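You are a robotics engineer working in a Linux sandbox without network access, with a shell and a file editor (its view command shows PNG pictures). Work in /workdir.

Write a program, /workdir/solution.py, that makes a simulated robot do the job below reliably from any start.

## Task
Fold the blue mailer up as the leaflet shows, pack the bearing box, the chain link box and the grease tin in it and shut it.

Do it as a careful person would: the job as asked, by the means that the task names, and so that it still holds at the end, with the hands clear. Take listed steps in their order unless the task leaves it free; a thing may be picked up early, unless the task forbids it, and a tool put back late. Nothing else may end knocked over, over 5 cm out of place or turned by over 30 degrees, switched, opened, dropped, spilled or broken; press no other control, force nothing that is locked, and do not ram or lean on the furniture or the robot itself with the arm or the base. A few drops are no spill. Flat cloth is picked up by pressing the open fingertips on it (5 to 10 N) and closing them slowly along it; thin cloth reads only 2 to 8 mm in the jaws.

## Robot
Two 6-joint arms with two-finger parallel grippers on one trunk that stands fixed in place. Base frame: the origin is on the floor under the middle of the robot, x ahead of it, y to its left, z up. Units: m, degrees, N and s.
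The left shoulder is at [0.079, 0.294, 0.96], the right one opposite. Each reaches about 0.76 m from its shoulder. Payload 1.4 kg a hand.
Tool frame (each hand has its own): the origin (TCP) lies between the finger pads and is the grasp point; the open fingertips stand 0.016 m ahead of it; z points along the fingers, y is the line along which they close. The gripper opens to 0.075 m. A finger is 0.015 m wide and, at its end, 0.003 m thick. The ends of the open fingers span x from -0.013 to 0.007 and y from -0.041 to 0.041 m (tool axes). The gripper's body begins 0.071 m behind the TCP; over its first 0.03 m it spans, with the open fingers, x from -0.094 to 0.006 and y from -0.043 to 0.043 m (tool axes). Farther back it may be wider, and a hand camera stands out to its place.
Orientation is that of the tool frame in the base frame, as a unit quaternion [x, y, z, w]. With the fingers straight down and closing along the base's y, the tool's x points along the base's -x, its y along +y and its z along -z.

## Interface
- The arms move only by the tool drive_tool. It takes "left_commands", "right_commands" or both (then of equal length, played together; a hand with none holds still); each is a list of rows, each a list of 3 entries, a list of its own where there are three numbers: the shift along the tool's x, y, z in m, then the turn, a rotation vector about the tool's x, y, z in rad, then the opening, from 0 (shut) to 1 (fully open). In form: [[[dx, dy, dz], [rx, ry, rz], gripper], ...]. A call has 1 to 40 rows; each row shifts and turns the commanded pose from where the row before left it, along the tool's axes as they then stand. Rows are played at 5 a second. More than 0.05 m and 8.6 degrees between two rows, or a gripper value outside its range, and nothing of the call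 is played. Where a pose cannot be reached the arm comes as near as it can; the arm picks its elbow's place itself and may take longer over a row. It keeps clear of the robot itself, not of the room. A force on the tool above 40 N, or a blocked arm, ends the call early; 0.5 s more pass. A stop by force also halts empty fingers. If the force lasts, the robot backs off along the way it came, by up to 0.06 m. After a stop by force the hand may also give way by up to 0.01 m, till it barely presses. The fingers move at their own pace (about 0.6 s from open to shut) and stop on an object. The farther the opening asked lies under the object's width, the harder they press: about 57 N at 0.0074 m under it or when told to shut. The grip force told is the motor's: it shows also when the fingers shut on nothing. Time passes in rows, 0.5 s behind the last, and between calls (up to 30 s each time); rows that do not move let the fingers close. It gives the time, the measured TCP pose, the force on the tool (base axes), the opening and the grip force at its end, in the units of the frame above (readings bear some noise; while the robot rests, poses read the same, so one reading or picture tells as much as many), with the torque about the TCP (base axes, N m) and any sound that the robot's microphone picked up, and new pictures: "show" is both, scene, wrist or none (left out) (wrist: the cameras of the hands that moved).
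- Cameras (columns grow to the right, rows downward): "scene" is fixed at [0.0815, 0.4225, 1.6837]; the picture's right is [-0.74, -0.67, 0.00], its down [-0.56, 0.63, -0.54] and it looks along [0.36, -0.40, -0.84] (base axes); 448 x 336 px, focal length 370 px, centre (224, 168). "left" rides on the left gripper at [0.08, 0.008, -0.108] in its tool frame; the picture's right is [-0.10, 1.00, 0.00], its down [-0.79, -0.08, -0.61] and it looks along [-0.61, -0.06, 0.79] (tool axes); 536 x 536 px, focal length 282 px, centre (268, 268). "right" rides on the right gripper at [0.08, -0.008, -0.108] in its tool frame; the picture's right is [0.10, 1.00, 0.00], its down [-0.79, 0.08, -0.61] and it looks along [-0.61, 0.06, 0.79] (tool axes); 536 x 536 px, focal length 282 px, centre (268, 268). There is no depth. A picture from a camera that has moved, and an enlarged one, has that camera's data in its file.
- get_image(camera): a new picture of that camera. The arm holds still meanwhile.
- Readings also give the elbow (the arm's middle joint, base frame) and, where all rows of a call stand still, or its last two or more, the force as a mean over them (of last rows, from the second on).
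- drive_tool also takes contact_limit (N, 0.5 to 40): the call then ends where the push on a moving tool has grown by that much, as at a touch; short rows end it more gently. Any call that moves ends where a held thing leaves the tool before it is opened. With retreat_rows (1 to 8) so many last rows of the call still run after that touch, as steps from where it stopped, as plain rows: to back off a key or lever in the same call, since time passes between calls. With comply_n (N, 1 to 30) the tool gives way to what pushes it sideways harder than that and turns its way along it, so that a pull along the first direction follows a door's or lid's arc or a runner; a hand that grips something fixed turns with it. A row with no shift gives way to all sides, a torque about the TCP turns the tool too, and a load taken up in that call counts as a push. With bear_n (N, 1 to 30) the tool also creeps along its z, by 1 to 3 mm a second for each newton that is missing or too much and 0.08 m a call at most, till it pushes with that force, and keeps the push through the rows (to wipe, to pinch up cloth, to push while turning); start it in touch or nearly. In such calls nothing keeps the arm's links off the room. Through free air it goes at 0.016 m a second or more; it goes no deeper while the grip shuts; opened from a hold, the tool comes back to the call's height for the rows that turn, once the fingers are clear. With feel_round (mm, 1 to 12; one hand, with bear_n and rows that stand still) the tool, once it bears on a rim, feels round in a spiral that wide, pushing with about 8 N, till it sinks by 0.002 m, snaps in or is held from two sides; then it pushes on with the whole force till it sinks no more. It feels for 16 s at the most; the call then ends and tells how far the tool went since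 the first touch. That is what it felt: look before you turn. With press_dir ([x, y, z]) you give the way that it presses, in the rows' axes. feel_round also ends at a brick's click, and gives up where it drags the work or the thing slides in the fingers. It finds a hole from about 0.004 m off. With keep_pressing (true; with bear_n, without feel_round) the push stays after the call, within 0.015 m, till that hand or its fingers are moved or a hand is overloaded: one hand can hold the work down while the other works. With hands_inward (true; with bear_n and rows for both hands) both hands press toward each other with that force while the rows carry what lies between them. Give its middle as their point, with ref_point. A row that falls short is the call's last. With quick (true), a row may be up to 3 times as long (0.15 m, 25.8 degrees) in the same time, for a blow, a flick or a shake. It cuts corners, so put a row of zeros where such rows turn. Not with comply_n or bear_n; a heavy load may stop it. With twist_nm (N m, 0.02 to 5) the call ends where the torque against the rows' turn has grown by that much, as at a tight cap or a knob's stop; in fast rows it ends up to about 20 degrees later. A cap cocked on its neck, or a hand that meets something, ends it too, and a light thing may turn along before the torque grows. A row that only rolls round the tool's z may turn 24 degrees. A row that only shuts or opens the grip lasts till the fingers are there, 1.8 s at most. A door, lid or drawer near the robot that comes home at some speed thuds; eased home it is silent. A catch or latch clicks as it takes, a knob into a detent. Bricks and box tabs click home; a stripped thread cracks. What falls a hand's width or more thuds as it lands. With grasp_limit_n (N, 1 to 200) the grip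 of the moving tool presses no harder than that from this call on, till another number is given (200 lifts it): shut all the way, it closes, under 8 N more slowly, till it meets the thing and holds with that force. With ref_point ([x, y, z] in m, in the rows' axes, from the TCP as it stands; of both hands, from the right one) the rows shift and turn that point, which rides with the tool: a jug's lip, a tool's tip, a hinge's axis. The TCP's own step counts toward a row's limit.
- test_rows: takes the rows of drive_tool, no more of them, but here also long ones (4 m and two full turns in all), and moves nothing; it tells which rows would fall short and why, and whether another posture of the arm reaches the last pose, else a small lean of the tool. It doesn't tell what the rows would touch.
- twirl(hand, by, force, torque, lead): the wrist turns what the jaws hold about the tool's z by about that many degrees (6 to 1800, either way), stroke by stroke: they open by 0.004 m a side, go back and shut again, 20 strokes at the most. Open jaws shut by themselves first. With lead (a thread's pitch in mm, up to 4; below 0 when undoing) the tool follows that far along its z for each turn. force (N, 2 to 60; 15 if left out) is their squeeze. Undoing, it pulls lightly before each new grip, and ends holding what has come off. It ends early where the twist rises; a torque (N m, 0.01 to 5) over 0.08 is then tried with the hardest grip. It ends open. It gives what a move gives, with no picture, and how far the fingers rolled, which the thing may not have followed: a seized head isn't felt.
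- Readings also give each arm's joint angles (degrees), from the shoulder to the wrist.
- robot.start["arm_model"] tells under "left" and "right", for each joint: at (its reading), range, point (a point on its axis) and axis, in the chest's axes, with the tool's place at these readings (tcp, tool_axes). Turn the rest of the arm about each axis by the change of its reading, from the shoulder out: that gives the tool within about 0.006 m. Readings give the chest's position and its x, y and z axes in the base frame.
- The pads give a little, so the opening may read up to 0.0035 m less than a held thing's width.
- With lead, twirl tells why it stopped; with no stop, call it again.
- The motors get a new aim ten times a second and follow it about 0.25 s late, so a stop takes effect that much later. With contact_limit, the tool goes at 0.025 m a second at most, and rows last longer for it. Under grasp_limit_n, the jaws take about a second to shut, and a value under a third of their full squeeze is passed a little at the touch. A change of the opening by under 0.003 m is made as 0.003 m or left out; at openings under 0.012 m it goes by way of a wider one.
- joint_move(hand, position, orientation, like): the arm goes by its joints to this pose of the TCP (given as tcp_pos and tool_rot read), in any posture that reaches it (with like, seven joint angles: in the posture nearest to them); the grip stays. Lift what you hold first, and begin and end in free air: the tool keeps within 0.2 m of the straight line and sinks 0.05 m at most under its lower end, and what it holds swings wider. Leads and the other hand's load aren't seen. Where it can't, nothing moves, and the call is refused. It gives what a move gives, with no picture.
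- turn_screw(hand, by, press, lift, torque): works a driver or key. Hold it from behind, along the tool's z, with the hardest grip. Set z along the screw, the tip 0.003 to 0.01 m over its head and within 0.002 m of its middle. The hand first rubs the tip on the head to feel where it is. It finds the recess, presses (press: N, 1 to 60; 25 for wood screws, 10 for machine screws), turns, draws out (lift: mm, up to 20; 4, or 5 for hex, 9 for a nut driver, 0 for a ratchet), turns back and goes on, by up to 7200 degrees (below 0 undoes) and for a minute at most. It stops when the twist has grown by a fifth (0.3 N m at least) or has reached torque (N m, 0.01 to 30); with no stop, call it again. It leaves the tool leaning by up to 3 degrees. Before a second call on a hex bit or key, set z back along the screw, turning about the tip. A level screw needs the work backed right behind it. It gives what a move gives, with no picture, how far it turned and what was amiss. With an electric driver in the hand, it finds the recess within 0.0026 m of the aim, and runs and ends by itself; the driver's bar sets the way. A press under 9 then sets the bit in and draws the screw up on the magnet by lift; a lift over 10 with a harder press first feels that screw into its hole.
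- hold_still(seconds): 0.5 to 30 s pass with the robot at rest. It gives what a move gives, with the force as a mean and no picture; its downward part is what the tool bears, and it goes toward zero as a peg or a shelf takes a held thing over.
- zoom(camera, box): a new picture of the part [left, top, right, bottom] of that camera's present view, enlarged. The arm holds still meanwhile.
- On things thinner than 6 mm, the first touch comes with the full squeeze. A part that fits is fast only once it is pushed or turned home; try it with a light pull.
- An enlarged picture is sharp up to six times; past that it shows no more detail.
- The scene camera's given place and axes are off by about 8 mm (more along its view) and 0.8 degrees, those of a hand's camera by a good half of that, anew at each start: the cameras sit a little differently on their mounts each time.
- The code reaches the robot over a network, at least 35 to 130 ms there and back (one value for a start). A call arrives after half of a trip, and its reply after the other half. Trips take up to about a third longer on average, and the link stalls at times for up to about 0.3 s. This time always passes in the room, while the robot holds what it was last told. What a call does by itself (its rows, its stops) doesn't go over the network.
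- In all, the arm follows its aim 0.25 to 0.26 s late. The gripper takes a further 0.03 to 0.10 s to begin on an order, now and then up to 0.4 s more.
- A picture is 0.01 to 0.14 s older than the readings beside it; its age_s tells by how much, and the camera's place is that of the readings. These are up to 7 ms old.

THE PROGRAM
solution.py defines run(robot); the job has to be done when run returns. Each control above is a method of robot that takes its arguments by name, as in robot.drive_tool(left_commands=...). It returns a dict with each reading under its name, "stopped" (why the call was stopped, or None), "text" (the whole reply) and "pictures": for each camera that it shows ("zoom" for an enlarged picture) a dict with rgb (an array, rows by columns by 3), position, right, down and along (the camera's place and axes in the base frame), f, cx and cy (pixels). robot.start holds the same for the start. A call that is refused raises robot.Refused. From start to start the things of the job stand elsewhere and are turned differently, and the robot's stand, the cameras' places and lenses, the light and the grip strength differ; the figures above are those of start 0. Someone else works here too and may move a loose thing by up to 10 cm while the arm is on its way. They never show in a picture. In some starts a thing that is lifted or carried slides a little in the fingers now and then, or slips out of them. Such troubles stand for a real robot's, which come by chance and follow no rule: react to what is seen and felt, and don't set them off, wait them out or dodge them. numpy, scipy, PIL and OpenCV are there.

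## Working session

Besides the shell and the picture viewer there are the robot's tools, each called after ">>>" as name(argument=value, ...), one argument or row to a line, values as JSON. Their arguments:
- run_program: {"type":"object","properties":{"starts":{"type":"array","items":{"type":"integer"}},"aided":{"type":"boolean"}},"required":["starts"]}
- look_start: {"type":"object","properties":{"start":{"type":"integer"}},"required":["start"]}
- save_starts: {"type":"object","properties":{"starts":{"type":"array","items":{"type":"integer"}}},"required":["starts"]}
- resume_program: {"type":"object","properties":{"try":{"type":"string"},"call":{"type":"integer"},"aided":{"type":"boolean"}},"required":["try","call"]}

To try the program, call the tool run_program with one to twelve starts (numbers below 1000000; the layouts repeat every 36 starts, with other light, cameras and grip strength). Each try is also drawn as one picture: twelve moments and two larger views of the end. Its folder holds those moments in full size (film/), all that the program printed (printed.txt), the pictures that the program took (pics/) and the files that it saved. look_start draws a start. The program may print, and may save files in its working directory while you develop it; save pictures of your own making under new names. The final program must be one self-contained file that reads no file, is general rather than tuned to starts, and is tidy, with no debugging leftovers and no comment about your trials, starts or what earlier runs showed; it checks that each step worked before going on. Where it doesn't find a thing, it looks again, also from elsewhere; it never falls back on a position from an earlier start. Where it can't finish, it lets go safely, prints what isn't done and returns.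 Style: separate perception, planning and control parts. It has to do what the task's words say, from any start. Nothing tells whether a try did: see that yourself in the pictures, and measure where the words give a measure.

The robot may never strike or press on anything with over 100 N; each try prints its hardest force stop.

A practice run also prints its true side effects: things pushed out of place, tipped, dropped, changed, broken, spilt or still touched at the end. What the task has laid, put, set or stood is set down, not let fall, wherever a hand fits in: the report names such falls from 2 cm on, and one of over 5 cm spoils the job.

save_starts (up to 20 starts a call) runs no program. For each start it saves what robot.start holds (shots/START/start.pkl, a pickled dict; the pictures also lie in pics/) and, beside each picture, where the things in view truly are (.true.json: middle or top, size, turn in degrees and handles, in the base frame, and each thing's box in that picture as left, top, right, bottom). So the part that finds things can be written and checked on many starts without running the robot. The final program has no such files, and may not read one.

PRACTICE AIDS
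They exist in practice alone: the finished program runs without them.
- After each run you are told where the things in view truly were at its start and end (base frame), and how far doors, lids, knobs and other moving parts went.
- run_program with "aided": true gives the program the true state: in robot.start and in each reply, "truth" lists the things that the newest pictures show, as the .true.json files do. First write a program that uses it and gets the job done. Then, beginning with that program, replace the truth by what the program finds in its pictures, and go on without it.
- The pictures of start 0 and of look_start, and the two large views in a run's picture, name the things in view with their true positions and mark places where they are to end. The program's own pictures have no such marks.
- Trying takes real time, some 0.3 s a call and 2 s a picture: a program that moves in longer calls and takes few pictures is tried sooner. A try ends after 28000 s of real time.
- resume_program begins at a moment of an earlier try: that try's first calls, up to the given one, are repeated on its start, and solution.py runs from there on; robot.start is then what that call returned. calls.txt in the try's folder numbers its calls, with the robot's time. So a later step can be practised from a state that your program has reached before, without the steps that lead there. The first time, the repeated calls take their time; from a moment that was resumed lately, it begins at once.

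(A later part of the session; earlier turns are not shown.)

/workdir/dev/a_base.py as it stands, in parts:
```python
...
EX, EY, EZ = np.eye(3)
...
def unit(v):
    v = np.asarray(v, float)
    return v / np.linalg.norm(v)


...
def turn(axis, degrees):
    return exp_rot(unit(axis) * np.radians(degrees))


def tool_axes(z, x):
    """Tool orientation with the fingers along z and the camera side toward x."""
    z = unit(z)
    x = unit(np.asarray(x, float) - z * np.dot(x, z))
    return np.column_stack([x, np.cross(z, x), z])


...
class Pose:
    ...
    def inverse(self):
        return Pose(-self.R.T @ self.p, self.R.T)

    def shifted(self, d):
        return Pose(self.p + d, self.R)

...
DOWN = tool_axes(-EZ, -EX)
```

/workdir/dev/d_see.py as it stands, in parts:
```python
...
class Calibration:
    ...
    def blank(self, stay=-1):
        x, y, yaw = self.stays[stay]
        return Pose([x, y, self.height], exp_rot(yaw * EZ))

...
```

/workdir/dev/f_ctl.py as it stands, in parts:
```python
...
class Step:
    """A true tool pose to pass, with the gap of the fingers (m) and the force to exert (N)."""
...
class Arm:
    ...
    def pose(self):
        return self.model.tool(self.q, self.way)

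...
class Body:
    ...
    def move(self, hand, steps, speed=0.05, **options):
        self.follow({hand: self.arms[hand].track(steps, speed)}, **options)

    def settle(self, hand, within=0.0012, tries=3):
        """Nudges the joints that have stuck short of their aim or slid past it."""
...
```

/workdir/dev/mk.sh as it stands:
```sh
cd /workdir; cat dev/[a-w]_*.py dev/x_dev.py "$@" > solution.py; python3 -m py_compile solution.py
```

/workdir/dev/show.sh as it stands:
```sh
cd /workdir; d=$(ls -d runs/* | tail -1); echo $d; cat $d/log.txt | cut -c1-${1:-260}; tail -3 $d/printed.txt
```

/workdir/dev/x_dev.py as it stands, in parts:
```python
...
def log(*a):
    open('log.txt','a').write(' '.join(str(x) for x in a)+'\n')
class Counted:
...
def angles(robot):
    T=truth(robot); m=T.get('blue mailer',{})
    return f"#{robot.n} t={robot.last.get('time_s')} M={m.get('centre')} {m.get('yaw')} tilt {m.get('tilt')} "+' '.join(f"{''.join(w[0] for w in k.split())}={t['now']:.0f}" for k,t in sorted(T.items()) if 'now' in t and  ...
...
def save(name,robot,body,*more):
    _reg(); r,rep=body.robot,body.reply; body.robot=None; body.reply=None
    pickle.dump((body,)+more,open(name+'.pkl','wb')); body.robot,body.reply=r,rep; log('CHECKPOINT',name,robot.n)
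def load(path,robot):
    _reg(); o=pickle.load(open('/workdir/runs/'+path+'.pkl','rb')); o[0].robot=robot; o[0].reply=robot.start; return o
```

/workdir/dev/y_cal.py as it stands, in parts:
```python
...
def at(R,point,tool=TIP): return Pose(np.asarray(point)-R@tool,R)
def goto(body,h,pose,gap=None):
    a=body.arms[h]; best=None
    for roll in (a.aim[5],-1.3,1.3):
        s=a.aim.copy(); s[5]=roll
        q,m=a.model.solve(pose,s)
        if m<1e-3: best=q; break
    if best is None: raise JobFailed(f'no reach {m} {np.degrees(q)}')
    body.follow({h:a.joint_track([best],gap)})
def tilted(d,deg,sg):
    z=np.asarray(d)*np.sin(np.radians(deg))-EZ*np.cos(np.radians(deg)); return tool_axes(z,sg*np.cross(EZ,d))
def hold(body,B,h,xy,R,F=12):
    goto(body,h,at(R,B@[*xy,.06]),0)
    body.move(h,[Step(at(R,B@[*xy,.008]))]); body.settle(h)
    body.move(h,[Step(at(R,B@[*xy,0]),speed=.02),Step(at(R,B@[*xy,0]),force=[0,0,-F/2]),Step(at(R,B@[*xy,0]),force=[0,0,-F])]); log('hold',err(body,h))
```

```bash
cd /workdir; sh dev/show.sh
```

```text
runs/013_start22
hold right err [-4.7 -3.3 -1.4] dq [ 0.1 -0.2  0.5  0.7 -0.5 -0.2] F [-2.2, -0.1, 17.5]
0.231 0.004 [ -2.8 231.1   2.9] [-0.4, 0.6, 0.6] #43 t=91.3 M=[0.364, 0.139, 0.741] -87.0 tilt 0 
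0.231 -0.005 [ -3.5 229.1  -2.3] [0.5, 1.7, 6.2] #47 t=95.4 M=[0.364, 0.139, 0.741] -87.0 tilt 0 
0.224 -0.005 [ -3.4 227.5  -2.7] [1.8, 5.8, 4.7] #48 t=96.6 M=[0.364, 0.139, 0.741] -87.0 tilt 0 
0.2239 -0.0017 [ -4.6 222.1  -2.4] [-0.4, 3.9, -0.8] #49 t=97.5 M=[0.364, 0.139, 0.741] -87.0 tilt 0 
0.2236 0.0017 [ -4.3 222.2   1.1] [-0.9, 3.5, -2.3] #50 t=98.7 M=[0.364, 0.139, 0.741] -87.0 tilt 0 low=2
0.223 0.0061 [ -4.5 221.7   5.2] [-0.4, 3.0, -2.5] #51 t=99.9 M=[0.364, 0.139, 0.741] -87.0 tilt 0 liw=1 low=3 lwt=1
0.2218 0.0116 [ -4.1 221.8   9.8] [-1.2, 3.3, -2.3] #52 t=101.0 M=[0.364, 0.139, 0.741] -87.0 tilt 0 liw=2 low=4 lwt=2
0.2193 0.019 [ -4.4 220.3  16.5] [-0.8, 3.1, -1.7] #53 t=102.2 M=[0.364, 0.139, 0.741] -87.0 tilt 0 liw=3 low=5 lwt=4
0.2154 0.027 [ -4.1 218.9  24. ] [-1.0, 4.0, -1.0] #54 t=103.6 M=[0.364, 0.139, 0.741] -87.0 tilt 0 liw=6 low=6 lwt=6
0.2104 0.0344 [ -4.3 215.7  31.9] [-1.2, 6.1, -0.8] #55 t=104.9 M=[0.364, 0.139, 0.741] -87.0 tilt 0 liw=9 low=7 lwt=9
0.2053 0.0403 [ -4.1 212.8  37.4] [-1.2, 5.3, -0.7] #56 t=106.1 M=[0.364, 0.139, 0.741] -87.0 tilt 0 liw=11 low=7 lwt=12
0.245 0.06 [ -2.1 242.5  59.9] [-1.5, -1.0, -1.6] #58 t=109.4 M=[0.364, 0.139, 0.741] -87.0 tilt 0 
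#59 t=112.9 M=[0.364, 0.139, 0.741] -87.0 tilt 0 
#60 t=116.5 M=[0.364, 0.139, 0.741] -87.0 tilt 0 
#61 t=120.0 M=[0.364, 0.139, 0.741] -87.0 tilt 0 
CHECKPOINT c1 62
```

```bash
cd /workdir; cat > dev/e9.py <<'EOF'
def run(robot):
    robot=Counted(robot,35); body,cal=load('010_start22/c0',robot); B=cal.blank()
    hold(body,B,'right',(0,-.04),turn(EZ,50)@turn(EY,-25)@DOWN,14)
    d=-B.R[:,1]; L=body.arms['left']
    sg=np.sign(-tilted(d,8,-1)[2,1]); gap=0.03; low=np.array([0,sg*(gap/2),.016])
    goto(body,'left',at(tilted(d,8,-1),B@[0,.24,.03],low),gap)
    def st(y,z,F=np.zeros(3),speed=.02,t=8):
        body.move('left',[Step(at(tilted(d,t,-1),B@[0,y,z],low),force=F)],speed=speed); log(round(y,4),round(z,4),np.round(B.inverse()@(L.pose()@low)*1e3,1),body.reply['left_force'],angles(robot)[-40:])
    st(.231,.004); body.settle('left')
    st(.231,-.005); st(.224,-.005,d*3)
    for y,z in ((.224,-.002),(.224,.002),(.223,.006),(.222,.012),(.220,.02),(.216,.035)): st(y,z,3*d)
    st(.208,.05,2*d,t=20); st(.195,.06,1*d,t=35); st(.18,.06,t=45); st(.16,.055,t=50);  st(.14,.055,t=50)
    robot.get_image(camera='left')
    st(.21,.02,t=50); robot.hold_still(seconds=3); log(angles(robot))
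    st(.12,.05,t=50); st(.10,.05,t=50)
    robot.get_image(camera='left')
    st(.21,.02,t=50)
    for k in range(3):
        robot.hold_still(seconds=5); log(angles(robot))
    robot.get_image(camera='left')
    save('c1',robot,body,cal)
EOF
sh dev/mk.sh dev/y_cal.py dev/e9.py
```

```text
(no output)
```

>>> resume_program(
  try="010_start22",
  call=35,
  aided=true,
)

```text
start 22: the program ran to its end; ended at 155 s after 35 calls; force stops 0; side effects: spares mailer is still touched; picture: runs/014_start22/film.png
truly, at the start (base frame, m): blue mailer middle [0.364, 0.139, 0.741], turned -87.0 degrees; bearing box middle [0.376, -0.298, 0.752], turned -177.0 degrees; blue mailer inside top [0.368, 0.14, 0.743], turned -87.0 degrees; chain link box middle [0.377, -0.224, 0.752], turned 176.0 degrees; grease tin middle [0.378, -0.152, 0.753], turned 180.0 degrees; blue mailer right front ear middle [0.283, 0.021, 0.741], turned to -0.0 degrees (shut 90.0, open 0.0); blue mailer front wall middle [0.277, 0.135, 0.741], turned to 0.0 degrees (shut 90.0, open 0.0); blue mailer right outer wall middle [0.37, 0.015, 0.741], turned to -0.0 degrees (shut 90.0, open 0.0); blue mailer right wall top middle [0.372, -0.02, 0.741], turned to 0.0 degrees (shut 90.0, open 0.0); blue mailer right back ear middle [0.456, 0.029, 0.741], turned to 0.0 degrees (shut 90.0, open 0.0); blue mailer back wall middle [0.452, 0.143, 0.741], turned to -0.0 degrees (shut 90.0, open 0.0); blue mailer right inner wall middle [0.373, -0.054, 0.741], turned to 0.0 degrees (shut 90.0, open 0.0); blue mailer left front ear middle [0.272, 0.25, 0.741], turned to -0.0 degrees (shut 90.0, open 0.0); blue mailer left outer wall middle [0.358, 0.264, 0.741], turned to -0.0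 degrees (shut 90.0, open 0.0); spares tray middle [0.377, -0.224, 0.745], turned 180.0 degrees; blue mailer left back ear middle [0.445, 0.258, 0.741], turned to 0.0 degrees (shut 90.0, open 0.0)
truly, at the end (base frame, m): blue mailer middle [0.364, 0.139, 0.741], turned -87.0 degrees; bearing box middle [0.376, -0.298, 0.752], turned -177.0 degrees; blue mailer inside top [0.368, 0.14, 0.743], turned -87.0 degrees; chain link box middle [0.377, -0.224, 0.752], turned 176.0 degrees; grease tin middle [0.378, -0.152, 0.753], turned 180.0 degrees; blue mailer left inner wall middle [0.355, 0.333, 0.742], turned to -0.3 degrees (shut 90.0, open 0.0); blue mailer left wall top middle [0.357, 0.299, 0.742], turned to -0.3 degrees (shut 90.0, open 0.0); blue mailer right outer wall middle [0.37, 0.015, 0.742], turned to 0.0 degrees (shut 90.0, open 0.0); blue mailer front wall middle [0.277, 0.135, 0.741], turned to 0.0 degrees (shut 90.0, open 0.0); blue mailer left outer wall middle [0.359, 0.264, 0.742], turned to 0.3 degrees (shut 90.0, open 0.0); blue mailer right front ear middle [0.283, 0.021, 0.742], turned to 0.0 degrees (shut 90.0, open 0.0); blue mailer back wall middle [0.452, 0.144, 0.741], turned to 0.0 degrees (shut 90.0, open 0.0); blue mailer right wall top middle [0.372, -0.02, 0.742], turned to -0.0 degrees (shut 90.0, open 0.0); blue mailer right back ear middle [0.456, 0.029, 0.742], turned to 0.0 degrees (shut 90.0, open 0.0); blue mailer left front ear middle [0.272, 0.25, 0.742], turned to -0.0 degrees (shut 90.0, open 0.0); blue mailer left back ear middle [0.446, 0.258, 0.742], turned to 0.0 degrees (shut 90.0, open 0.0)
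truly, parts that move: blue mailer right front ear turns from 90 (shut) to 0 (open) degrees: -0 at the start, -0 to -0 on the way, 0 at the end; blue mailer front wall turns from 90 (shut) to 0 (open) degrees: 0 at the start, 0 to 0 on the way, 0 at the end; blue mailer right outer wall turns from 90 (shut) to 0 (open) degrees: -0 at the start, -0 to -0 on the way, 0 at the end; blue mailer right wall top turns from 90 (shut) to 0 (open) degrees: 0 at the start, 0 to 0 on the way, -0 at the end; blue mailer right back ear turns from 90 (shut) to 0 (open) degrees: 0 at the start, 0 to 0 on the way, 0 at the end; blue mailer back wall turns from 90 (shut) to 0 (open) degrees: -0 at the start, -0 to -0 on the way, 0 at the end; blue mailer right inner wall turns from 90 (shut) to 0 (open) degrees: 0 at the start, 0 to 0 on the way, -0 at the end; blue mailer left front ear turns from 90 (shut) to 0 (open) degrees: -0 at the start, -0 to -0 on the way, -0 at the end
```

```bash
cd /workdir; sh dev/show.sh
```

```text
runs/014_start22
hold right err [-4.7 -3.3 -1.4] dq [ 0.1 -0.2  0.5  0.7 -0.5 -0.2] F [-2.2, -0.1, 17.5]
0.231 0.004 [ -2.8 231.1   2.9] [-0.4, 0.6, 0.6] .3 M=[0.364, 0.139, 0.741] -87.0 tilt 0 
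0.231 -0.005 [ -3.5 229.1  -2.3] [0.5, 1.7, 6.2] .4 M=[0.364, 0.139, 0.741] -87.0 tilt 0 
0.224 -0.005 [ -3.4 227.5  -2.7] [1.8, 5.8, 4.7] .6 M=[0.364, 0.139, 0.741] -87.0 tilt 0 
0.224 -0.002 [ -4.7 221.6  -2.2] [-0.7, 4.2, -0.8] .6 M=[0.364, 0.139, 0.741] -87.0 tilt 0 
0.224 0.002 [ -4.1 221.7   2.6] [0.4, 4.3, -2.3] [0.364, 0.139, 0.741] -87.0 tilt 0 low=2
0.223 0.006 [ -4.2 221.7   5.7] [-1.1, 3.1, -1.0] 9, 0.741] -87.0 tilt 0 liw=1 low=3 lwt=1
0.222 0.012 [ -4.5 221.7  11.2] [-0.3, 3.2, -1.1] 9, 0.741] -87.0 tilt 0 liw=2 low=4 lwt=2
0.22 0.02 [ -4.1 220.2  19.7] [-0.9, 2.8, -1.1] 9, 0.741] -87.0 tilt 0 liw=4 low=6 lwt=4
0.216 0.035 [ -4.8 216.5  32.8] [-0.7, 2.9, -1.3] 9, 0.741] -87.0 tilt 0 liw=7 low=9 lwt=7
0.208 0.05 [ -4.9 197.4  51.7] [-3.1, -0.2, 0.6] .4 M=[0.364, 0.139, 0.741] -87.0 tilt 0 
0.195 0.06 [ -2.7 191.1  59.9] [-2.7, -1.9, 0.2] .2 M=[0.364, 0.139, 0.741] -87.0 tilt 0 
0.18 0.06 [ -2.5 180.4  58.8] [-2.4, -1.8, 1.0] .4 M=[0.364, 0.139, 0.741] -87.0 tilt 0 
0.16 0.055 [ -3.2 162.2  52. ] [-1.0, 1.0, 0.6] .2 M=[0.364, 0.139, 0.741] -87.0 tilt 0 
0.14 0.055 [ -1.4 141.2  53.3] [2.5, 1.6, -1.7] .2 M=[0.364, 0.139, 0.741] -87.0 tilt 0 
0.21 0.02 [ -1.8 207.9  18.4] [-2.5, -2.0, 1.1] .0 M=[0.364, 0.139, 0.741] -87.0 tilt 0 
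#62 t=123.6 M=[0.364, 0.139, 0.741] -87.0 tilt 0 
0.12 0.05 [ -2.3 124.1  48.1] [2.0, 1.8, -1.3] .2 M=[0.364, 0.139, 0.741] -87.0 tilt 0 
0.1 0.05 [ -1.4 102.1  50.3] [2.1, 1.1, -1.0] .1 M=[0.364, 0.139, 0.741] -87.0 tilt 0 
0.21 0.02 [ -1.6 209.5  19.7] [-2.0, -4.0, 1.4] .8 M=[0.364, 0.139, 0.741] -87.0 tilt 0 
#67 t=143.3 M=[0.364, 0.139, 0.741] -87.0 tilt 0 
#68 t=148.9 M=[0.364, 0.139, 0.741] -87.0 tilt 0 
#69 t=154.5 M=[0.364, 0.139, 0.741] -87.0 tilt 0 
CHECKPOINT c1 70
```

```bash
cd /workdir; cat > dev/e9.py <<'EOF'
def run(robot):
    robot=Counted(robot,35); body,cal=load('010_start22/c0',robot); B=cal.blank()
    hold(body,B,'right',(0,-.04),turn(EZ,50)@turn(EY,-25)@DOWN,16)
    d=-B.R[:,1]; L=body.arms['left']
    sg=np.sign(-tilted(d,8,-1)[2,1]); gap=0.03; low=np.array([0,sg*(gap/2),.016])
    goto(body,'left',at(tilted(d,8,-1),B@[0,.24,.03],low),gap)
    def st(y,z,F=np.zeros(3),speed=.02,t=5):
        body.move('left',[Step(at(tilted(d,t,-1),B@[0,y,z],low),force=F)],speed=speed); log(round(y,4),round(z,4),np.round(B.inverse()@(L.pose()@low)*1e3,1),body.reply['left_force'],angles(robot)[-40:])
    st(.231,.004); body.settle('left')
    st(.231,-.005); st(.224,-.005,d*3)
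    for a,F in ((3,3),(8,4),(15,5),(25,6),(35,7),(45,7),(55,7),(65,7),(75,7),(85,7),(95,7)):
        c,s=np.cos(np.radians(a)),np.sin(np.radians(a))
        st(.158+.064*c,-.005+.064*s,F*(d*c-EZ*s))
    robot.get_image(camera='left')
    st(.16,.10)
    for k in range(3):
        robot.hold_still(seconds=5); log(angles(robot))
    robot.get_image(camera='left')
    save('c1',robot,body,cal)
EOF
sh dev/mk.sh dev/y_cal.py dev/e9.py
```

```text
(no output)
```

>>> resume_program(
  try="010_start22",
  call=35,
  aided=true,
)

```text
start 22: the program ran to its end; ended at 130 s after 29 calls; force stops 0; side effects: spares mailer is still touched; picture: runs/015_start22/film.png
truly, at the start (base frame, m): blue mailer middle [0.364, 0.139, 0.741], turned -87.0 degrees; bearing box middle [0.376, -0.298, 0.752], turned -177.0 degrees; blue mailer inside top [0.368, 0.14, 0.743], turned -87.0 degrees; chain link box middle [0.377, -0.224, 0.752], turned 176.0 degrees; grease tin middle [0.378, -0.152, 0.753], turned 180.0 degrees; blue mailer right front ear middle [0.283, 0.021, 0.741], turned to -0.0 degrees (shut 90.0, open 0.0); blue mailer front wall middle [0.277, 0.135, 0.741], turned to 0.0 degrees (shut 90.0, open 0.0); blue mailer right outer wall middle [0.37, 0.015, 0.741], turned to -0.0 degrees (shut 90.0, open 0.0); blue mailer right wall top middle [0.372, -0.02, 0.741], turned to 0.0 degrees (shut 90.0, open 0.0); blue mailer right back ear middle [0.456, 0.029, 0.741], turned to 0.0 degrees (shut 90.0, open 0.0); blue mailer back wall middle [0.452, 0.143, 0.741], turned to -0.0 degrees (shut 90.0, open 0.0); blue mailer right inner wall middle [0.373, -0.054, 0.741], turned to 0.0 degrees (shut 90.0, open 0.0); blue mailer left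 front ear middle [0.272, 0.25, 0.741], turned to -0.0 degrees (shut 90.0, open 0.0); blue mailer left outer wall middle [0.358, 0.264, 0.741], turned to -0.0 degrees (shut 90.0, open 0.0); spares tray middle [0.377, -0.224, 0.745], turned 180.0 degrees; blue mailer left back ear middle [0.445, 0.258, 0.741], turned to 0.0 degrees (shut 90.0, open 0.0)
truly, at the end (base frame, m): blue mailer middle [0.364, 0.139, 0.741], turned -87.0 degrees; bearing box middle [0.376, -0.298, 0.752], turned -177.0 degrees; blue mailer inside top [0.368, 0.14, 0.743], turned -87.0 degrees; chain link box middle [0.377, -0.224, 0.752], turned 176.0 degrees; grease tin middle [0.378, -0.152, 0.753], turned 180.0 degrees; blue mailer right outer wall middle [0.37, 0.014, 0.741], turned to 0.0 degrees (shut 90.0, open 0.0); blue mailer front wall middle [0.277, 0.135, 0.741], turned to 0.0 degrees (shut 90.0, open 0.0); blue mailer left inner wall middle [0.356, 0.324, 0.764], turned to 39.3 degrees (shut 90.0, open 0.0); blue mailer right front ear middle [0.283, 0.021, 0.741], turned to 0.0 degrees (shut 90.0, open 0.0); blue mailer back wall middle [0.452, 0.143, 0.741], turned to 0.0 degrees (shut 90.0, open 0.0); blue mailer right wall top middle [0.372, -0.02, 0.741], turned to -0.0 degrees (shut 90.0, open 0.0); blue mailer right back ear middle [0.456, 0.028, 0.741], turned to 0.0 degrees (shut 90.0, open 0.0); blue mailer left wall top middle [0.357, 0.299, 0.742], turned to 5.8 degrees (shut 90.0, open 0.0); blue mailer left outer wall middle [0.359, 0.264, 0.741], turned to -0.0 degrees (shut 90.0, open 0.0); blue mailer right inner wall middle [0.373, -0.055, 0.741], turned to -0.0 degrees (shut 90.0, open 0.0); blue mailer left front ear middle [0.272, 0.25, 0.742], turned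 to -0.0 degrees (shut 90.0, open 0.0)
truly, parts that move: blue mailer right front ear turns from 90 (shut) to 0 (open) degrees: -0 at the start, -0 to -0 on the way, 0 at the end; blue mailer front wall turns from 90 (shut) to 0 (open) degrees: 0 at the start, 0 to 0 on the way, 0 at the end; blue mailer right outer wall turns from 90 (shut) to 0 (open) degrees: -0 at the start, -0 to -0 on the way, 0 at the end; blue mailer right wall top turns from 90 (shut) to 0 (open) degrees: 0 at the start, 0 to 0 on the way, -0 at the end; blue mailer right back ear turns from 90 (shut) to 0 (open) degrees: 0 at the start, 0 to 0 on the way, 0 at the end; blue mailer back wall turns from 90 (shut) to 0 (open) degrees: -0 at the start, -0 to -0 on the way, 0 at the end; blue mailer right inner wall turns from 90 (shut) to 0 (open) degrees: 0 at the start, 0 to 0 on the way, -0 at the end; blue mailer left front ear turns from 90 (shut) to 0 (open) degrees: -0 at the start, -0 to -0 on the way, -0 at the end
```

```bash
cd /workdir; sh dev/show.sh
```

```text
runs/015_start22
hold right err [-5.8 -4.3 -2.6] dq [ 0.1 -0.   0.3  1.2 -0.6 -0.2] F [-2.5, -0.3, 19.4]
0.231 0.004 [ -2.9 231.1   3.4] [-0.2, 0.6, 0.6] .7 M=[0.364, 0.139, 0.741] -87.0 tilt 0 
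0.231 -0.005 [ -1.4 230.5  -2.5] [1.1, 1.4, 5.3] .8 M=[0.364, 0.139, 0.741] -87.0 tilt 0 
0.224 -0.005 [ -1.5 229.4  -2.6] [2.6, 7.0, 8.8] .0 M=[0.364, 0.139, 0.741] -87.0 tilt 0 
0.2219 -0.0017 [ -3.4 221.9  -2.6] [1.9, 4.7, -1.1] .2 M=[0.364, 0.139, 0.741] -87.0 tilt 0 
0.2214 0.0039 [ -4.2 221.1   3.4] [-1.4, 5.1, -1.8] , 0.139, 0.741] -87.0 tilt 0 low=2 lwt=1
0.2198 0.0116 [ -4.8 220.4   9.8] [-1.1, 5.9, -1.8] 9, 0.741] -87.0 tilt 0 liw=3 low=3 lwt=3
0.216 0.022 [ -4.6 218.1  19.3] [-1.7, 6.6, -1.6] 9, 0.741] -87.0 tilt 0 liw=7 low=3 lwt=7
0.2104 0.0317 [ -3.9 214.1  28.5] [-0.5, 7.0, 0.4]  0.741] -87.0 tilt 0 liw=13 low=1 lwt=14
0.2033 0.0403 [ -3.6 207.9  37.4] [-1.1, 7.3, 1.2] 0.139, 0.741] -87.0 tilt 0 liw=21 lwt=18
0.1947 0.0474 [ -3.4 202.4  43.7] [-1.5, 6.5, 2.1] 0.139, 0.741] -87.0 tilt 0 liw=29 lwt=18
0.185 0.053 [ -3.3 192.8  51.1] [-0.4, 5.0, 3.2] 0.139, 0.741] -87.0 tilt 0 liw=40 lwt=18
0.1746 0.0568 [ -3.1 184.1  55.5] [-0.8, 4.9, 4.2] 0.139, 0.741] -87.0 tilt 0 liw=52 lwt=17
0.1636 0.0588 [ -3.5 172.6  58.9] [-0.8, 3.1, 3.9] 0.139, 0.741] -87.0 tilt 0 liw=66 lwt=14
0.1524 0.0588 [ -3.8 162.7  59.4] [-3.0, 2.2, 8.5] 0.139, 0.741] -87.0 tilt 0 liw=80 lwt=10
0.16 0.1 [ -3.2 158.1 100.4] [-0.6, -0.7, -1.9]  0.139, 0.741] -87.0 tilt 0 liw=39 lwt=6
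#61 t=119.3 M=[0.364, 0.139, 0.741] -87.0 tilt 0 liw=39 lwt=6
#62 t=124.8 M=[0.364, 0.139, 0.741] -87.0 tilt 0 liw=39 lwt=6
#63 t=130.4 M=[0.364, 0.139, 0.741] -87.0 tilt 0 liw=39 lwt=6
CHECKPOINT c1 64
```

```bash
cd /workdir; cat > dev/e9.py <<'EOF'
def run(robot):
    robot=Counted(robot,64); body,cal=load('015_start22/c1',robot); B=cal.blank()
    d=-B.R[:,1]; L=body.arms['left']
    sg=np.sign(-tilted(d,8,-1)[2,1]); gap=0.0; low=np.array([0,0,.016])
    def st(y,z,F=np.zeros(3),speed=.04,t=45):
        body.move('left',[Step(at(tilted(d,t,-1),B@[0,y,z],low),gap=0,force=F)],speed=speed); log(round(y,4),round(z,4),np.round(B.inverse()@(L.pose()@low)*1e3,1),body.reply['left_force'],angles(robot)[-26:])
    st(.24,.08); st(.23,.012); st(.19,.015); 
    for y,z in ((.165,.04),(.14,.05),(.12,.06),(.10,.07),(.08,.07),(.06,.065),(.04,.055)):
        st(y,z); st(.21,.012); 
    robot.hold_still(seconds=20); log(angles(robot))
    robot.get_image(camera='left')
    save('c1',robot,body,cal)
EOF
sh dev/mk.sh dev/y_cal.py dev/e9.py
```

```text
(no output)
```

>>> resume_program(
  try="015_start22",
  call=64,
  aided=true,
)

```text
start 22: the program ran to its end; ended at 212 s after 19 calls; force stops 0; side effects: spares mailer is still touched; spares mailer left inner is still touched; picture: runs/016_start22/film.png
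truly, at the start (base frame, m): blue mailer middle [0.364, 0.139, 0.741], turned -87.0 degrees; bearing box middle [0.376, -0.298, 0.752], turned -177.0 degrees; blue mailer inside top [0.368, 0.14, 0.743], turned -87.0 degrees; chain link box middle [0.377, -0.224, 0.752], turned 176.0 degrees; grease tin middle [0.378, -0.152, 0.753], turned 180.0 degrees; blue mailer right front ear middle [0.283, 0.021, 0.741], turned to -0.0 degrees (shut 90.0, open 0.0); blue mailer front wall middle [0.277, 0.135, 0.741], turned to 0.0 degrees (shut 90.0, open 0.0); blue mailer right outer wall middle [0.37, 0.015, 0.741], turned to -0.0 degrees (shut 90.0, open 0.0); blue mailer right wall top middle [0.372, -0.02, 0.741], turned to 0.0 degrees (shut 90.0, open 0.0); blue mailer right back ear middle [0.456, 0.029, 0.741], turned to 0.0 degrees (shut 90.0, open 0.0); blue mailer back wall middle [0.452, 0.143, 0.741], turned to -0.0 degrees (shut 90.0, open 0.0); blue mailer right inner wall middle [0.373, -0.054, 0.741], turned to 0.0 degrees (shut 90.0, open 0.0); blue mailer left front ear middle [0.272, 0.25, 0.741], turned to -0.0 degrees (shut 90.0, open 0.0); blue mailer left outer wall middle [0.358, 0.264, 0.741], turned to -0.0 degrees (shut 90.0, open 0.0); spares tray middle [0.377, -0.224, 0.745], turned 180.0 degrees; blue mailer left back ear middle [0.445, 0.258, 0.741], turned to 0.0 degrees (shut 90.0, open 0.0)
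truly, at the end (base frame, m): blue mailer middle [0.364, 0.139, 0.741], turned -87.0 degrees; bearing box middle [0.376, -0.298, 0.752], turned -177.0 degrees; blue mailer inside top [0.368, 0.14, 0.743], turned -87.0 degrees; chain link box middle [0.377, -0.224, 0.752], turned 176.0 degrees; grease tin middle [0.378, -0.152, 0.753], turned 180.0 degrees; blue mailer left inner wall middle [0.355, 0.332, 0.749], turned to 13.9 degrees (shut 90.0, open 0.0); blue mailer left wall top middle [0.357, 0.299, 0.742], turned to 0.6 degrees (shut 90.0, open 0.0); blue mailer right outer wall middle [0.37, 0.014, 0.742], turned to 0.0 degrees (shut 90.0, open 0.0); blue mailer front wall middle [0.277, 0.135, 0.741], turned to 0.0 degrees (shut 90.0, open 0.0); blue mailer left outer wall middle [0.359, 0.264, 0.741], turned to -0.0 degrees (shut 90.0, open 0.0); blue mailer right front ear middle [0.283, 0.02, 0.741], turned to 0.0 degrees (shut 90.0, open 0.0); blue mailer back wall middle [0.452, 0.143, 0.741], turned to 0.0 degrees (shut 90.0, open 0.0); blue mailer right wall top middle [0.372, -0.02, 0.742], turned to -0.0 degrees (shut 90.0, open 0.0); blue mailer right back ear middle [0.456, 0.029, 0.741], turned to 0.0 degrees (shut 90.0, open 0.0); blue mailer left front ear middle [0.272, 0.25, 0.742], turned to -0.0 degrees (shut 90.0, open 0.0); blue mailer left back ear middle [0.446, 0.258, 0.742], turned to 0.0 degrees (shut 90.0, open 0.0)
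truly, parts that move: blue mailer right front ear turns from 90 (shut) to 0 (open) degrees: -0 at the start, -0 to -0 on the way, 0 at the end; blue mailer front wall turns from 90 (shut) to 0 (open) degrees: 0 at the start, 0 to 0 on the way, 0 at the end; blue mailer right outer wall turns from 90 (shut) to 0 (open) degrees: -0 at the start, -0 to -0 on the way, 0 at the end; blue mailer right wall top turns from 90 (shut) to 0 (open) degrees: 0 at the start, 0 to 0 on the way, -0 at the end; blue mailer right back ear turns from 90 (shut) to 0 (open) degrees: 0 at the start, 0 to 0 on the way, 0 at the end; blue mailer back wall turns from 90 (shut) to 0 (open) degrees: -0 at the start, -0 to -0 on the way, 0 at the end; blue mailer right inner wall turns from 90 (shut) to 0 (open) degrees: 0 at the start, 0 to 0 on the way, -0 at the end; blue mailer left front ear turns from 90 (shut) to 0 (open) degrees: -0 at the start, -0 to -0 on the way, -0 at the end
```

```bash
cd /workdir; sh dev/show.sh
```

```text
runs/016_start22
0.24 0.08 [ -3.  241.1  78.8] [-2.3, -3.0, -0.1]  -87.0 tilt 0 liw=39 lwt=6
0.23 0.012 [ -3.2 232.1  11.3] [-0.3, 0.1, 0.8]  -87.0 tilt 0 liw=39 lwt=6
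0.19 0.015 [ -2.6 190.8  12.9] [1.3, 2.2, -2.1]  -87.0 tilt 0 liw=40 lwt=6
0.165 0.04 [ -1.2 170.9  35.4] [1.5, 3.8, -1.7] tilt 0 liw=56 low=9 lwt=10
0.21 0.012 [ -0.7 208.3  11.9] [-1.9, -1.2, 1.4]  tilt 0 liw=39 low=1 lwt=7
0.14 0.05 [ -0.7 147.3  48.1] [2.1, 3.3, -0.3] tilt 0 liw=89 low=8 lwt=16
0.21 0.012 [ -2.6 209.1  11.2] [-2.2, -2.4, 1.5]  tilt 0 liw=44 low=1 lwt=7
0.12 0.06 [ -2.  128.6  56.2] [1.6, 3.4, -1.7] lt 0 liw=100 low=13 lwt=16
0.21 0.012 [ -0.9 206.4  11.4] [-2.0, -2.1, 0.8]  tilt 0 liw=51 low=1 lwt=7
0.1 0.07 [ -1.3 104.1  68. ] [2.6, 1.1, -0.8]  -87.0 tilt 0 liw=53 lwt=5
0.21 0.012 [ -2.6 204.3  14.6] [-2.0, -2.7, 2.3] 0.741] -87.0 tilt 0 liw=17
0.08 0.07 [-1.2 85.  68.4] [2.6, 1.7, -0.7]  -87.0 tilt 0 liw=37 lwt=4
0.21 0.012 [ -2.9 204.3  13.9] [-2.8, -2.8, 1.4] 0.741] -87.0 tilt 0 liw=16
0.06 0.065 [-0.2 64.9 63.8] [2.6, 2.0, -0.6]  -87.0 tilt 0 liw=35 lwt=4
0.21 0.012 [ -3.2 204.8  14.3] [-2.1, -3.2, 1.2] 0.741] -87.0 tilt 0 liw=16
0.04 0.055 [-0.9 45.1 52.7] [3.4, 1.4, -2.0]  -87.0 tilt 0 liw=34 lwt=4
0.21 0.012 [ -2.8 204.7  13.3] [-1.8, -2.6, 1.9] 0.741] -87.0 tilt 0 liw=15
#82 t=212.3 M=[0.364, 0.139, 0.741] -87.0 tilt 0 liw=14
CHECKPOINT c1 83
```

```bash
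cd /workdir; cat > dev/y_prim.py <<'EOF'
def pusher(d,lean,sg,tilt=4):
    """closed fingers, face toward d, leaning outward by lean"""
    side=np.cross(EZ,d); side=side*np.sign(side[0]+1e-3*side[1])
    z=unit(-EZ*np.cos(np.radians(lean))+side*np.sin(np.radians(lean))+d*np.tan(np.radians(tilt)))
    R=tool_axes(z,sg*side)
    low=np.array([-.0055*np.sign(R[2,0]) if abs(lean)>3 else 0,.003*np.sign(R[:,1]@d),.016])
    return R,low
def crease(robot,body,h,B,hinge,d,L,lean=0,sg=-1,top=178,F=6,first=75,tilt=4,stops=()):
    arm=body.arms[h]; H=B@[*hinge,-.0015]; d=B.R@np.r_[d,0]
    R,low=pusher(d,lean,sg,tilt)
    def P(a,r,up=0): a=np.radians(a); return H-d*r*np.cos(a)+EZ*(r*np.sin(a)+up)
    def ax(a,f): a=np.radians(a); return f*(d*np.cos(a)-EZ*np.sin(a))
    def rep(s):
        p=arm.pose()@low-H; log(s,'r %.1f a %.1f z %.1f'%(1e3*np.hypot(p@d,p[2]),np.degrees(np.arctan2(p[2],-p@d)),p[2]*1e3),body.reply[h+'_force'],angles(robot)[7:])
    goto(body,h,at(R,P(0,L+.007,.04),low),0)
    body.move(h,[Step(at(R,P(0,L+.007,.005),low))]); body.settle(h)
    body.move(h,[Step(at(R,P(0,L+.007,-.0035),low),speed=.015)]); rep('down')
    body.move(h,[Step(at(R,P(0,L,-.0035),low),force=ax(0,3.5),speed=.015),Step(at(R,P(0,L,-.001),low),force=ax(0,3.5),speed=.003)]); rep('edge')
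    body.move(h,[Step(at(R,P(a,L,-.0015),low),force=ax(a,min(F,3.5+a/8)),speed=.02) for a in range(3,22,3)]); rep('lift')
    body.move(h,[Step(at(R,P(a,L,-.0015),low),force=ax(a,F),speed=.03) for a in range(25,first+1,5)]); rep('carry')
    body.move(h,[Step(at(R,P(first,L+.004),low)),Step(at(R,P(first-15,L+.012),low)),Step(at(R,P(40,L+.015),low)),Step(at(R,P(15,L+.008),low))]); rep('free')
    if top<=first: return
    body.move(h,[Step(at(R,P(a,L,-.014),low)) for a in range(40,91,10)]); rep('behind')
    for t in (*stops,top):
        body.move(h,[Step(at(R,P(a,L-.014)+ax(a-90,.002),low),force=ax(a-90,a/70)) for a in np.linspace(95,t,9)]); rep('over')
        body.move(h,[Step(at(R,P(a,L-.014),low)) for a in np.linspace(t,90,6)]+[Step(at(R,P(55,L-.004),low))]); rep('back')
    body.move(h,[Step(at(R,P(50,L+.03),low))]); rep('clear')
EOF
cat > dev/e10.py <<'EOF'
def run(robot):
    robot=Counted(robot,35); body,cal=load('010_start22/c0',robot); B=cal.blank()
    hold(body,B,'right',(0,-.04),turn(EZ,50)@turn(EY,-25)@DOWN,16)
    log('wing'); crease(robot,body,'left',B,(.186,.0816),(0,-1),.0543,lean=25,stops=(130,155))
    robot.get_image(camera='left')
    log('front ear'); crease(robot,body,'left',B,(-.083,.0899),(0,-1),.0525,lean=0,stops=(130,155))
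    robot.get_image(camera='left')
    save('c1',robot,body,cal)
EOF
sh dev/mk.sh dev/y_cal.py dev/y_prim.py dev/e10.py
```

```text
(no output)
```

>>> resume_program(
  try="010_start22",
  call=35,
  aided=true,
)

```text
start 22: the program ran to its end; ended at 167 s after 43 calls; force stops 0; side effects: spares mailer is still touched; picture: runs/017_start22/film.png
truly, at the start (base frame, m): blue mailer middle [0.364, 0.139, 0.741], turned -87.0 degrees; bearing box middle [0.376, -0.298, 0.752], turned -177.0 degrees; blue mailer inside top [0.368, 0.14, 0.743], turned -87.0 degrees; chain link box middle [0.377, -0.224, 0.752], turned 176.0 degrees; grease tin middle [0.378, -0.152, 0.753], turned 180.0 degrees; blue mailer right front ear middle [0.283, 0.021, 0.741], turned to -0.0 degrees (shut 90.0, open 0.0); blue mailer front wall middle [0.277, 0.135, 0.741], turned to 0.0 degrees (shut 90.0, open 0.0); blue mailer right outer wall middle [0.37, 0.015, 0.741], turned to -0.0 degrees (shut 90.0, open 0.0); blue mailer right wall top middle [0.372, -0.02, 0.741], turned to 0.0 degrees (shut 90.0, open 0.0); blue mailer right back ear middle [0.456, 0.029, 0.741], turned to 0.0 degrees (shut 90.0, open 0.0); blue mailer back wall middle [0.452, 0.143, 0.741], turned to -0.0 degrees (shut 90.0, open 0.0); blue mailer right inner wall middle [0.373, -0.054, 0.741], turned to 0.0 degrees (shut 90.0, open 0.0); blue mailer left front ear middle [0.272, 0.25, 0.741], turned to -0.0 degrees (shut 90.0, open 0.0); blue mailer left outer wall middle [0.358, 0.264, 0.741], turned to -0.0 degrees (shut 90.0, open 0.0); spares tray middle [0.377, -0.224, 0.745], turned 180.0 degrees; blue mailer left back ear middle [0.445, 0.258, 0.741], turned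 to 0.0 degrees (shut 90.0, open 0.0)
truly, at the end (base frame, m): blue mailer middle [0.365, 0.139, 0.741], turned -88.0 degrees; bearing box middle [0.376, -0.298, 0.752], turned -177.0 degrees; blue mailer inside top [0.369, 0.139, 0.743], turned -88.0 degrees; chain link box middle [0.377, -0.224, 0.752], turned 176.0 degrees; grease tin middle [0.378, -0.152, 0.753], turned 180.0 degrees; blue mailer right outer wall middle [0.37, 0.014, 0.742], turned to 0.0 degrees (shut 90.0, open 0.0); blue mailer left front ear middle [0.273, 0.25, 0.743], turned to 3.1 degrees (shut 90.0, open 0.0); blue mailer front wall middle [0.277, 0.136, 0.741], turned to 0.0 degrees (shut 90.0, open 0.0); blue mailer back wall middle [0.453, 0.143, 0.741], turned to 0.0 degrees (shut 90.0, open 0.0); blue mailer right front ear middle [0.283, 0.021, 0.742], turned to 0.0 degrees (shut 90.0, open 0.0); blue mailer right wall top middle [0.371, -0.021, 0.742], turned to -0.0 degrees (shut 90.0, open 0.0); blue mailer left wall top middle [0.358, 0.299, 0.742], turned to -0.0 degrees (shut 90.0, open 0.0); blue mailer right back ear middle [0.456, 0.028, 0.742], turned to 0.0 degrees (shut 90.0, open 0.0); blue mailer left outer wall middle [0.36, 0.264, 0.742], turned to 0.0 degrees (shut 90.0, open 0.0); blue mailer left inner wall middle [0.357, 0.333, 0.742], turned to -0.0 degrees (shut 90.0, open 0.0); blue mailer right inner wall middle [0.373, -0.055, 0.742], turned to -0.0 degrees (shut 90.0, open 0.0)
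truly, parts that move: blue mailer right front ear turns from 90 (shut) to 0 (open) degrees: -0 at the start, -0 to -0 on the way, 0 at the end; blue mailer front wall turns from 90 (shut) to 0 (open) degrees: 0 at the start, 0 to 0 on the way, 0 at the end; blue mailer right outer wall turns from 90 (shut) to 0 (open) degrees: -0 at the start, -0 to -0 on the way, 0 at the end; blue mailer right wall top turns from 90 (shut) to 0 (open) degrees: 0 at the start, 0 to 0 on the way, -0 at the end; blue mailer right back ear turns from 90 (shut) to 0 (open) degrees: 0 at the start, 0 to 0 on the way, 0 at the end; blue mailer back wall turns from 90 (shut) to 0 (open) degrees: -0 at the start, -0 to -0 on the way, 0 at the end; blue mailer right inner wall turns from 90 (shut) to 0 (open) degrees: 0 at the start, 0 to 0 on the way, -0 at the end; blue mailer left front ear turns from 90 (shut) to 0 (open) degrees: -0 at the start, -0 to 19.2 on the way, 3.1 at the end
```

```bash
cd /workdir; sh dev/show.sh
```

```text
runs/017_start22
hold right err [-5.4 -1.9 -2.2] dq [ 0.2  0.1  0.1  0.9 -0.6  0.1] F [-1.9, 1.1, 19.4]
wing
down r 60.2 a -0.7 z -0.7 [-1.4, -1.2, 4.3] 5.0 M=[0.364, 0.139, 0.741] -87.0 tilt 0 
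edge r 50.1 a -1.4 z -1.2 [0.8, 2.8, -2.0] 7.4 M=[0.364, 0.139, 0.741] -88.0 tilt 0 
lift r 22.6 a 29.2 z 11.1 [-0.3, -0.2, -1.6] 9.8 M=[0.365, 0.139, 0.741] -88.0 tilt 0 
carry r 29.4 a 70.9 z 27.8 [0.6, 0.8, -1.5] 02.8 M=[0.365, 0.139, 0.741] -88.0 tilt 0 
free r 59.5 a 16.0 z 16.5 [1.3, -0.9, 1.4] 05.3 M=[0.365, 0.139, 0.741] -88.0 tilt 0 
behind r 35.1 a 83.8 z 34.9 [-2.6, 0.0, -0.1] 07.5 M=[0.365, 0.139, 0.741] -88.0 tilt 0 
over r 42.7 a 143.5 z 25.4 [-3.1, 2.2, 0.4] 10.1 M=[0.365, 0.139, 0.741] -88.0 tilt 0 
back r 47.7 a 54.3 z 38.7 [3.2, -0.2, -1.1] 12.7 M=[0.365, 0.139, 0.741] -88.0 tilt 0 
over r 38.1 a 172.6 z 4.9 [-3.3, 1.2, 0.1] 15.8 M=[0.365, 0.139, 0.741] -88.0 tilt 0 
back r 48.1 a 53.3 z 38.5 [4.4, -0.6, -1.1] 18.4 M=[0.365, 0.139, 0.741] -88.0 tilt 0 
over r 36.8 a 177.1 z 1.9 [-4.4, 1.0, 7.5] 21.6 M=[0.365, 0.139, 0.741] -88.0 tilt 0 
back r 47.1 a 51.8 z 37.0 [4.4, -0.7, -1.4] 25.4 M=[0.365, 0.139, 0.741] -88.0 tilt 0 
clear r 81.6 a 47.9 z 60.6 [-0.8, -0.4, -2.1] 26.9 M=[0.365, 0.139, 0.741] -88.0 tilt 0 
front ear
down r 59.7 a -1.0 z -1.0 [-1.4, -1.1, 8.7] 35.4 M=[0.365, 0.139, 0.741] -88.0 tilt 0 
edge r 50.1 a -0.8 z -0.7 [-0.8, 2.0, -1.8] 37.8 M=[0.365, 0.139, 0.741] -88.0 tilt 0 
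lift r 49.7 a 19.0 z 16.2 [-0.6, 5.5, -1.3] 40.0 M=[0.365, 0.139, 0.741] -88.0 tilt 0 lfe=19
carry r 45.9 a 81.4 z 45.4 [-0.1, 1.1, -1.2] 42.9 M=[0.365, 0.139, 0.741] -88.0 tilt 0 lfe=3
free r 59.5 a 15.1 z 15.5 [1.0, -0.7, 1.2] 45.5 M=[0.365, 0.139, 0.741] -88.0 tilt 0 lfe=3
behind r 36.2 a 84.3 z 36.1 [-2.8, 0.5, 1.0] 47.7 M=[0.365, 0.139, 0.741] -88.0 tilt 0 lfe=3
over r 37.9 a 138.9 z 24.9 [-1.6, 1.7, 0.7] 50.3 M=[0.365, 0.139, 0.741] -88.0 tilt 0 lfe=3
back r 47.1 a 59.2 z 40.4 [1.6, -1.3, -1.2] 52.8 M=[0.365, 0.139, 0.741] -88.0 tilt 0 lfe=3
over r 39.8 a 164.6 z 10.6 [-0.7, 0.0, 1.7] 56.0 M=[0.365, 0.139, 0.741] -88.0 tilt 0 lfe=3
back r 47.5 a 56.9 z 39.8 [1.9, -1.7, -0.6] 58.6 M=[0.365, 0.139, 0.741] -88.0 tilt 0 lfe=3
over r 34.2 a 176.9 z 1.8 [-0.8, 1.9, 11.9] 61.8 M=[0.365, 0.139, 0.741] -88.0 tilt 0 lfe=3
back r 46.7 a 55.7 z 38.6 [2.2, -0.6, -1.2] 65.3 M=[0.365, 0.139, 0.741] -88.0 tilt 0 lfe=3
clear r 81.6 a 48.7 z 61.3 [-0.4, -1.1, -2.3] 66.9 M=[0.365, 0.139, 0.741] -88.0 tilt 0 lfe=3
CHECKPOINT c1 78
```

```bash
cd /workdir; cat > dev/y_prim.py <<'EOF'
def pusher(d,lean,sg,tilt,gap):
    side=np.cross(EZ,d); side=side*np.sign(side[0]+1e-3*side[1])
    z=unit(-EZ*np.cos(np.radians(lean))+side*np.sin(np.radians(lean))+d*np.tan(np.radians(tilt)))
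    y=unit(d-z*(d@z)); x=np.cross(y,z); x=x*np.sign(x@side)*sg
    R=tool_axes(z,x); fw=np.sign(R[:,1]@d)
    low=np.array([-.0055*np.sign(R[2,0]) if abs(lean)>3 else 0,.003*fw if gap==0 else -fw*gap/2,.016])
    return R,low
def crease(robot,body,h,B,hinge,d,L,lean=0,sg=-1,top=178,F=4,first=45,tilt=5,stops=(),gap=.06):
    arm=body.arms[h]; H=B@[*hinge,-.0015]; d=B.R@np.r_[d,0]
    R,low=pusher(d,lean,sg,tilt,gap)
    def P(a,r,up=0): a=np.radians(a); return H-d*r*np.cos(a)+EZ*(r*np.sin(a)+up)
    def ax(a,f): a=np.radians(a); return f*(d*np.cos(a)-EZ*np.sin(a))
    def rep(s):
        p=arm.pose()@low-H; log(s,'r %.1f a %.1f z %.1f'%(1e3*np.hypot(p@d,p[2]),np.degrees(np.arctan2(p[2],-p@d)),p[2]*1e3),body.reply[h+'_force'],angles(robot).split('tilt')[1])
    goto(body,h,at(R,P(0,L+.007,.04),low),gap)
    robot.get_image(camera=h)
    body.move(h,[Step(at(R,P(0,L+.007,.005),low))]); body.settle(h)
    body.move(h,[Step(at(R,P(0,L+.007,-.0035),low),speed=.015)]); rep('down')
    body.move(h,[Step(at(R,P(0,L,-.0035),low),force=ax(0,3),speed=.015),Step(at(R,P(0,L,-.001),low),force=ax(0,3),speed=.003)]); rep('edge')
    for a0 in range(0,first,15):
        body.move(h,[Step(at(R,P(a,L,-.0015),low),force=ax(a,min(F,3+a/15)),speed=.02) for a in range(a0+3,a0+16,3)]); rep('lift')
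    R,low=pusher(d,lean,sg,tilt,0)
    body.move(h,[Step(at(R,P(first,L+.012),low).shifted(d*gap/2)),Step(at(R,P(first,L+.02),low),gap=0),Step(at(R,P(20,L+.015),low)),Step(at(R,P(0,L+.005,.003),low))]); rep('free')
    if top<=first: return
    body.move(h,[Step(at(R,P(a,L,-.012),low),force=ax(a,2)) for a in range(18,91,9)]); rep('behind')
    for t in (*stops,top):
        body.move(h,[Step(at(R,P(a,L-.014),low),force=ax(a-90,a/100)) for a in np.linspace(95,t,9)]); rep('over')
        body.move(h,[Step(at(R,P(a,L-.014),low)) for a in np.linspace(t,90,6)]+[Step(at(R,P(45,L-.004),low))]); rep('back')
    body.move(h,[Step(at(R,P(50,L+.03),low))]); rep('clear')
EOF
sh dev/mk.sh dev/y_cal.py dev/y_prim.py dev/e10.py
```

```text
(no output)
```

>>> resume_program(
  try="010_start22",
  call=35,
  aided=true,
)

```text
start 22: the program ran to its end; ended at 169 s after 45 calls; force stops 0; side effects: spares mailer is still touched; picture: runs/018_start22/film.png
truly, at the start (base frame, m): blue mailer middle [0.364, 0.139, 0.741], turned -87.0 degrees; bearing box middle [0.376, -0.298, 0.752], turned -177.0 degrees; blue mailer inside top [0.368, 0.14, 0.743], turned -87.0 degrees; chain link box middle [0.377, -0.224, 0.752], turned 176.0 degrees; grease tin middle [0.378, -0.152, 0.753], turned 180.0 degrees; blue mailer right front ear middle [0.283, 0.021, 0.741], turned to -0.0 degrees (shut 90.0, open 0.0); blue mailer front wall middle [0.277, 0.135, 0.741], turned to 0.0 degrees (shut 90.0, open 0.0); blue mailer right outer wall middle [0.37, 0.015, 0.741], turned to -0.0 degrees (shut 90.0, open 0.0); blue mailer right wall top middle [0.372, -0.02, 0.741], turned to 0.0 degrees (shut 90.0, open 0.0); blue mailer right back ear middle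 [0.456, 0.029, 0.741], turned to 0.0 degrees (shut 90.0, open 0.0); blue mailer back wall middle [0.452, 0.143, 0.741], turned to -0.0 degrees (shut 90.0, open 0.0); blue mailer right inner wall middle [0.373, -0.054, 0.741], turned to 0.0 degrees (shut 90.0, open 0.0); blue mailer left front ear middle [0.272, 0.25, 0.741], turned to -0.0 degrees (shut 90.0, open 0.0); blue mailer left outer wall middle [0.358, 0.264, 0.741], turned to -0.0 degrees (shut 90.0, open 0.0); spares tray middle [0.377, -0.224, 0.745], turned 180.0 degrees; blue mailer left back ear middle [0.445, 0.258, 0.741], turned to 0.0 degrees (shut 90.0, open 0.0)
truly, at the end (base frame, m): blue mailer middle [0.364, 0.139, 0.741], turned -87.0 degrees; bearing box middle [0.376, -0.298, 0.752], turned -177.0 degrees; blue mailer inside top [0.368, 0.139, 0.743], turned -87.0 degrees; chain link box middle [0.377, -0.224, 0.752], turned 176.0 degrees; grease tin middle [0.378, -0.152, 0.753], turned 180.0 degrees; blue mailer right outer wall middle [0.37, 0.014, 0.742], turned to 0.0 degrees (shut 90.0, open 0.0); blue mailer left front ear middle [0.273, 0.25, 0.742], turned to 0.0 degrees (shut 90.0, open 0.0); blue mailer front wall middle [0.277, 0.135, 0.741], turned to 0.0 degrees (shut 90.0, open 0.0); blue mailer right front ear middle [0.283, 0.021, 0.742], turned to 0.0 degrees (shut 90.0, open 0.0); blue mailer back wall middle [0.453, 0.143, 0.741], turned to 0.0 degrees (shut 90.0, open 0.0); blue mailer right wall top middle [0.371, -0.02, 0.742], turned to -0.0 degrees (shut 90.0, open 0.0); blue mailer right back ear middle [0.456, 0.028, 0.742], turned to 0.0 degrees (shut 90.0, open 0.0); blue mailer left wall top middle [0.358, 0.299, 0.741], turned to -0.0 degrees (shut 90.0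, open 0.0); blue mailer left outer wall middle [0.359, 0.264, 0.741], turned to -0.0 degrees (shut 90.0, open 0.0); blue mailer left inner wall middle [0.356, 0.333, 0.741], turned to 0.0 degrees (shut 90.0, open 0.0); blue mailer right inner wall middle [0.373, -0.055, 0.742], turned to -0.0 degrees (shut 90.0, open 0.0)
truly, parts that move: blue mailer right front ear turns from 90 (shut) to 0 (open) degrees: -0 at the start, -0 to -0 on the way, 0 at the end; blue mailer front wall turns from 90 (shut) to 0 (open) degrees: 0 at the start, 0 to 0 on the way, 0 at the end; blue mailer right outer wall turns from 90 (shut) to 0 (open) degrees: -0 at the start, -0 to -0 on the way, 0 at the end; blue mailer right wall top turns from 90 (shut) to 0 (open) degrees: 0 at the start, 0 to 0 on the way, -0 at the end; blue mailer right back ear turns from 90 (shut) to 0 (open) degrees: 0 at the start, 0 to 0 on the way, 0 at the end; blue mailer back wall turns from 90 (shut) to 0 (open) degrees: -0 at the start, -0 to 3.7 on the way, 0 at the end; blue mailer right inner wall turns from 90 (shut) to 0 (open) degrees: 0 at the start, 0 to 0 on the way, -0 at the end; blue mailer left front ear turns from 90 (shut) to 0 (open) degrees: -0 at the start, -0 to 0.6 on the way, 0 at the end
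```

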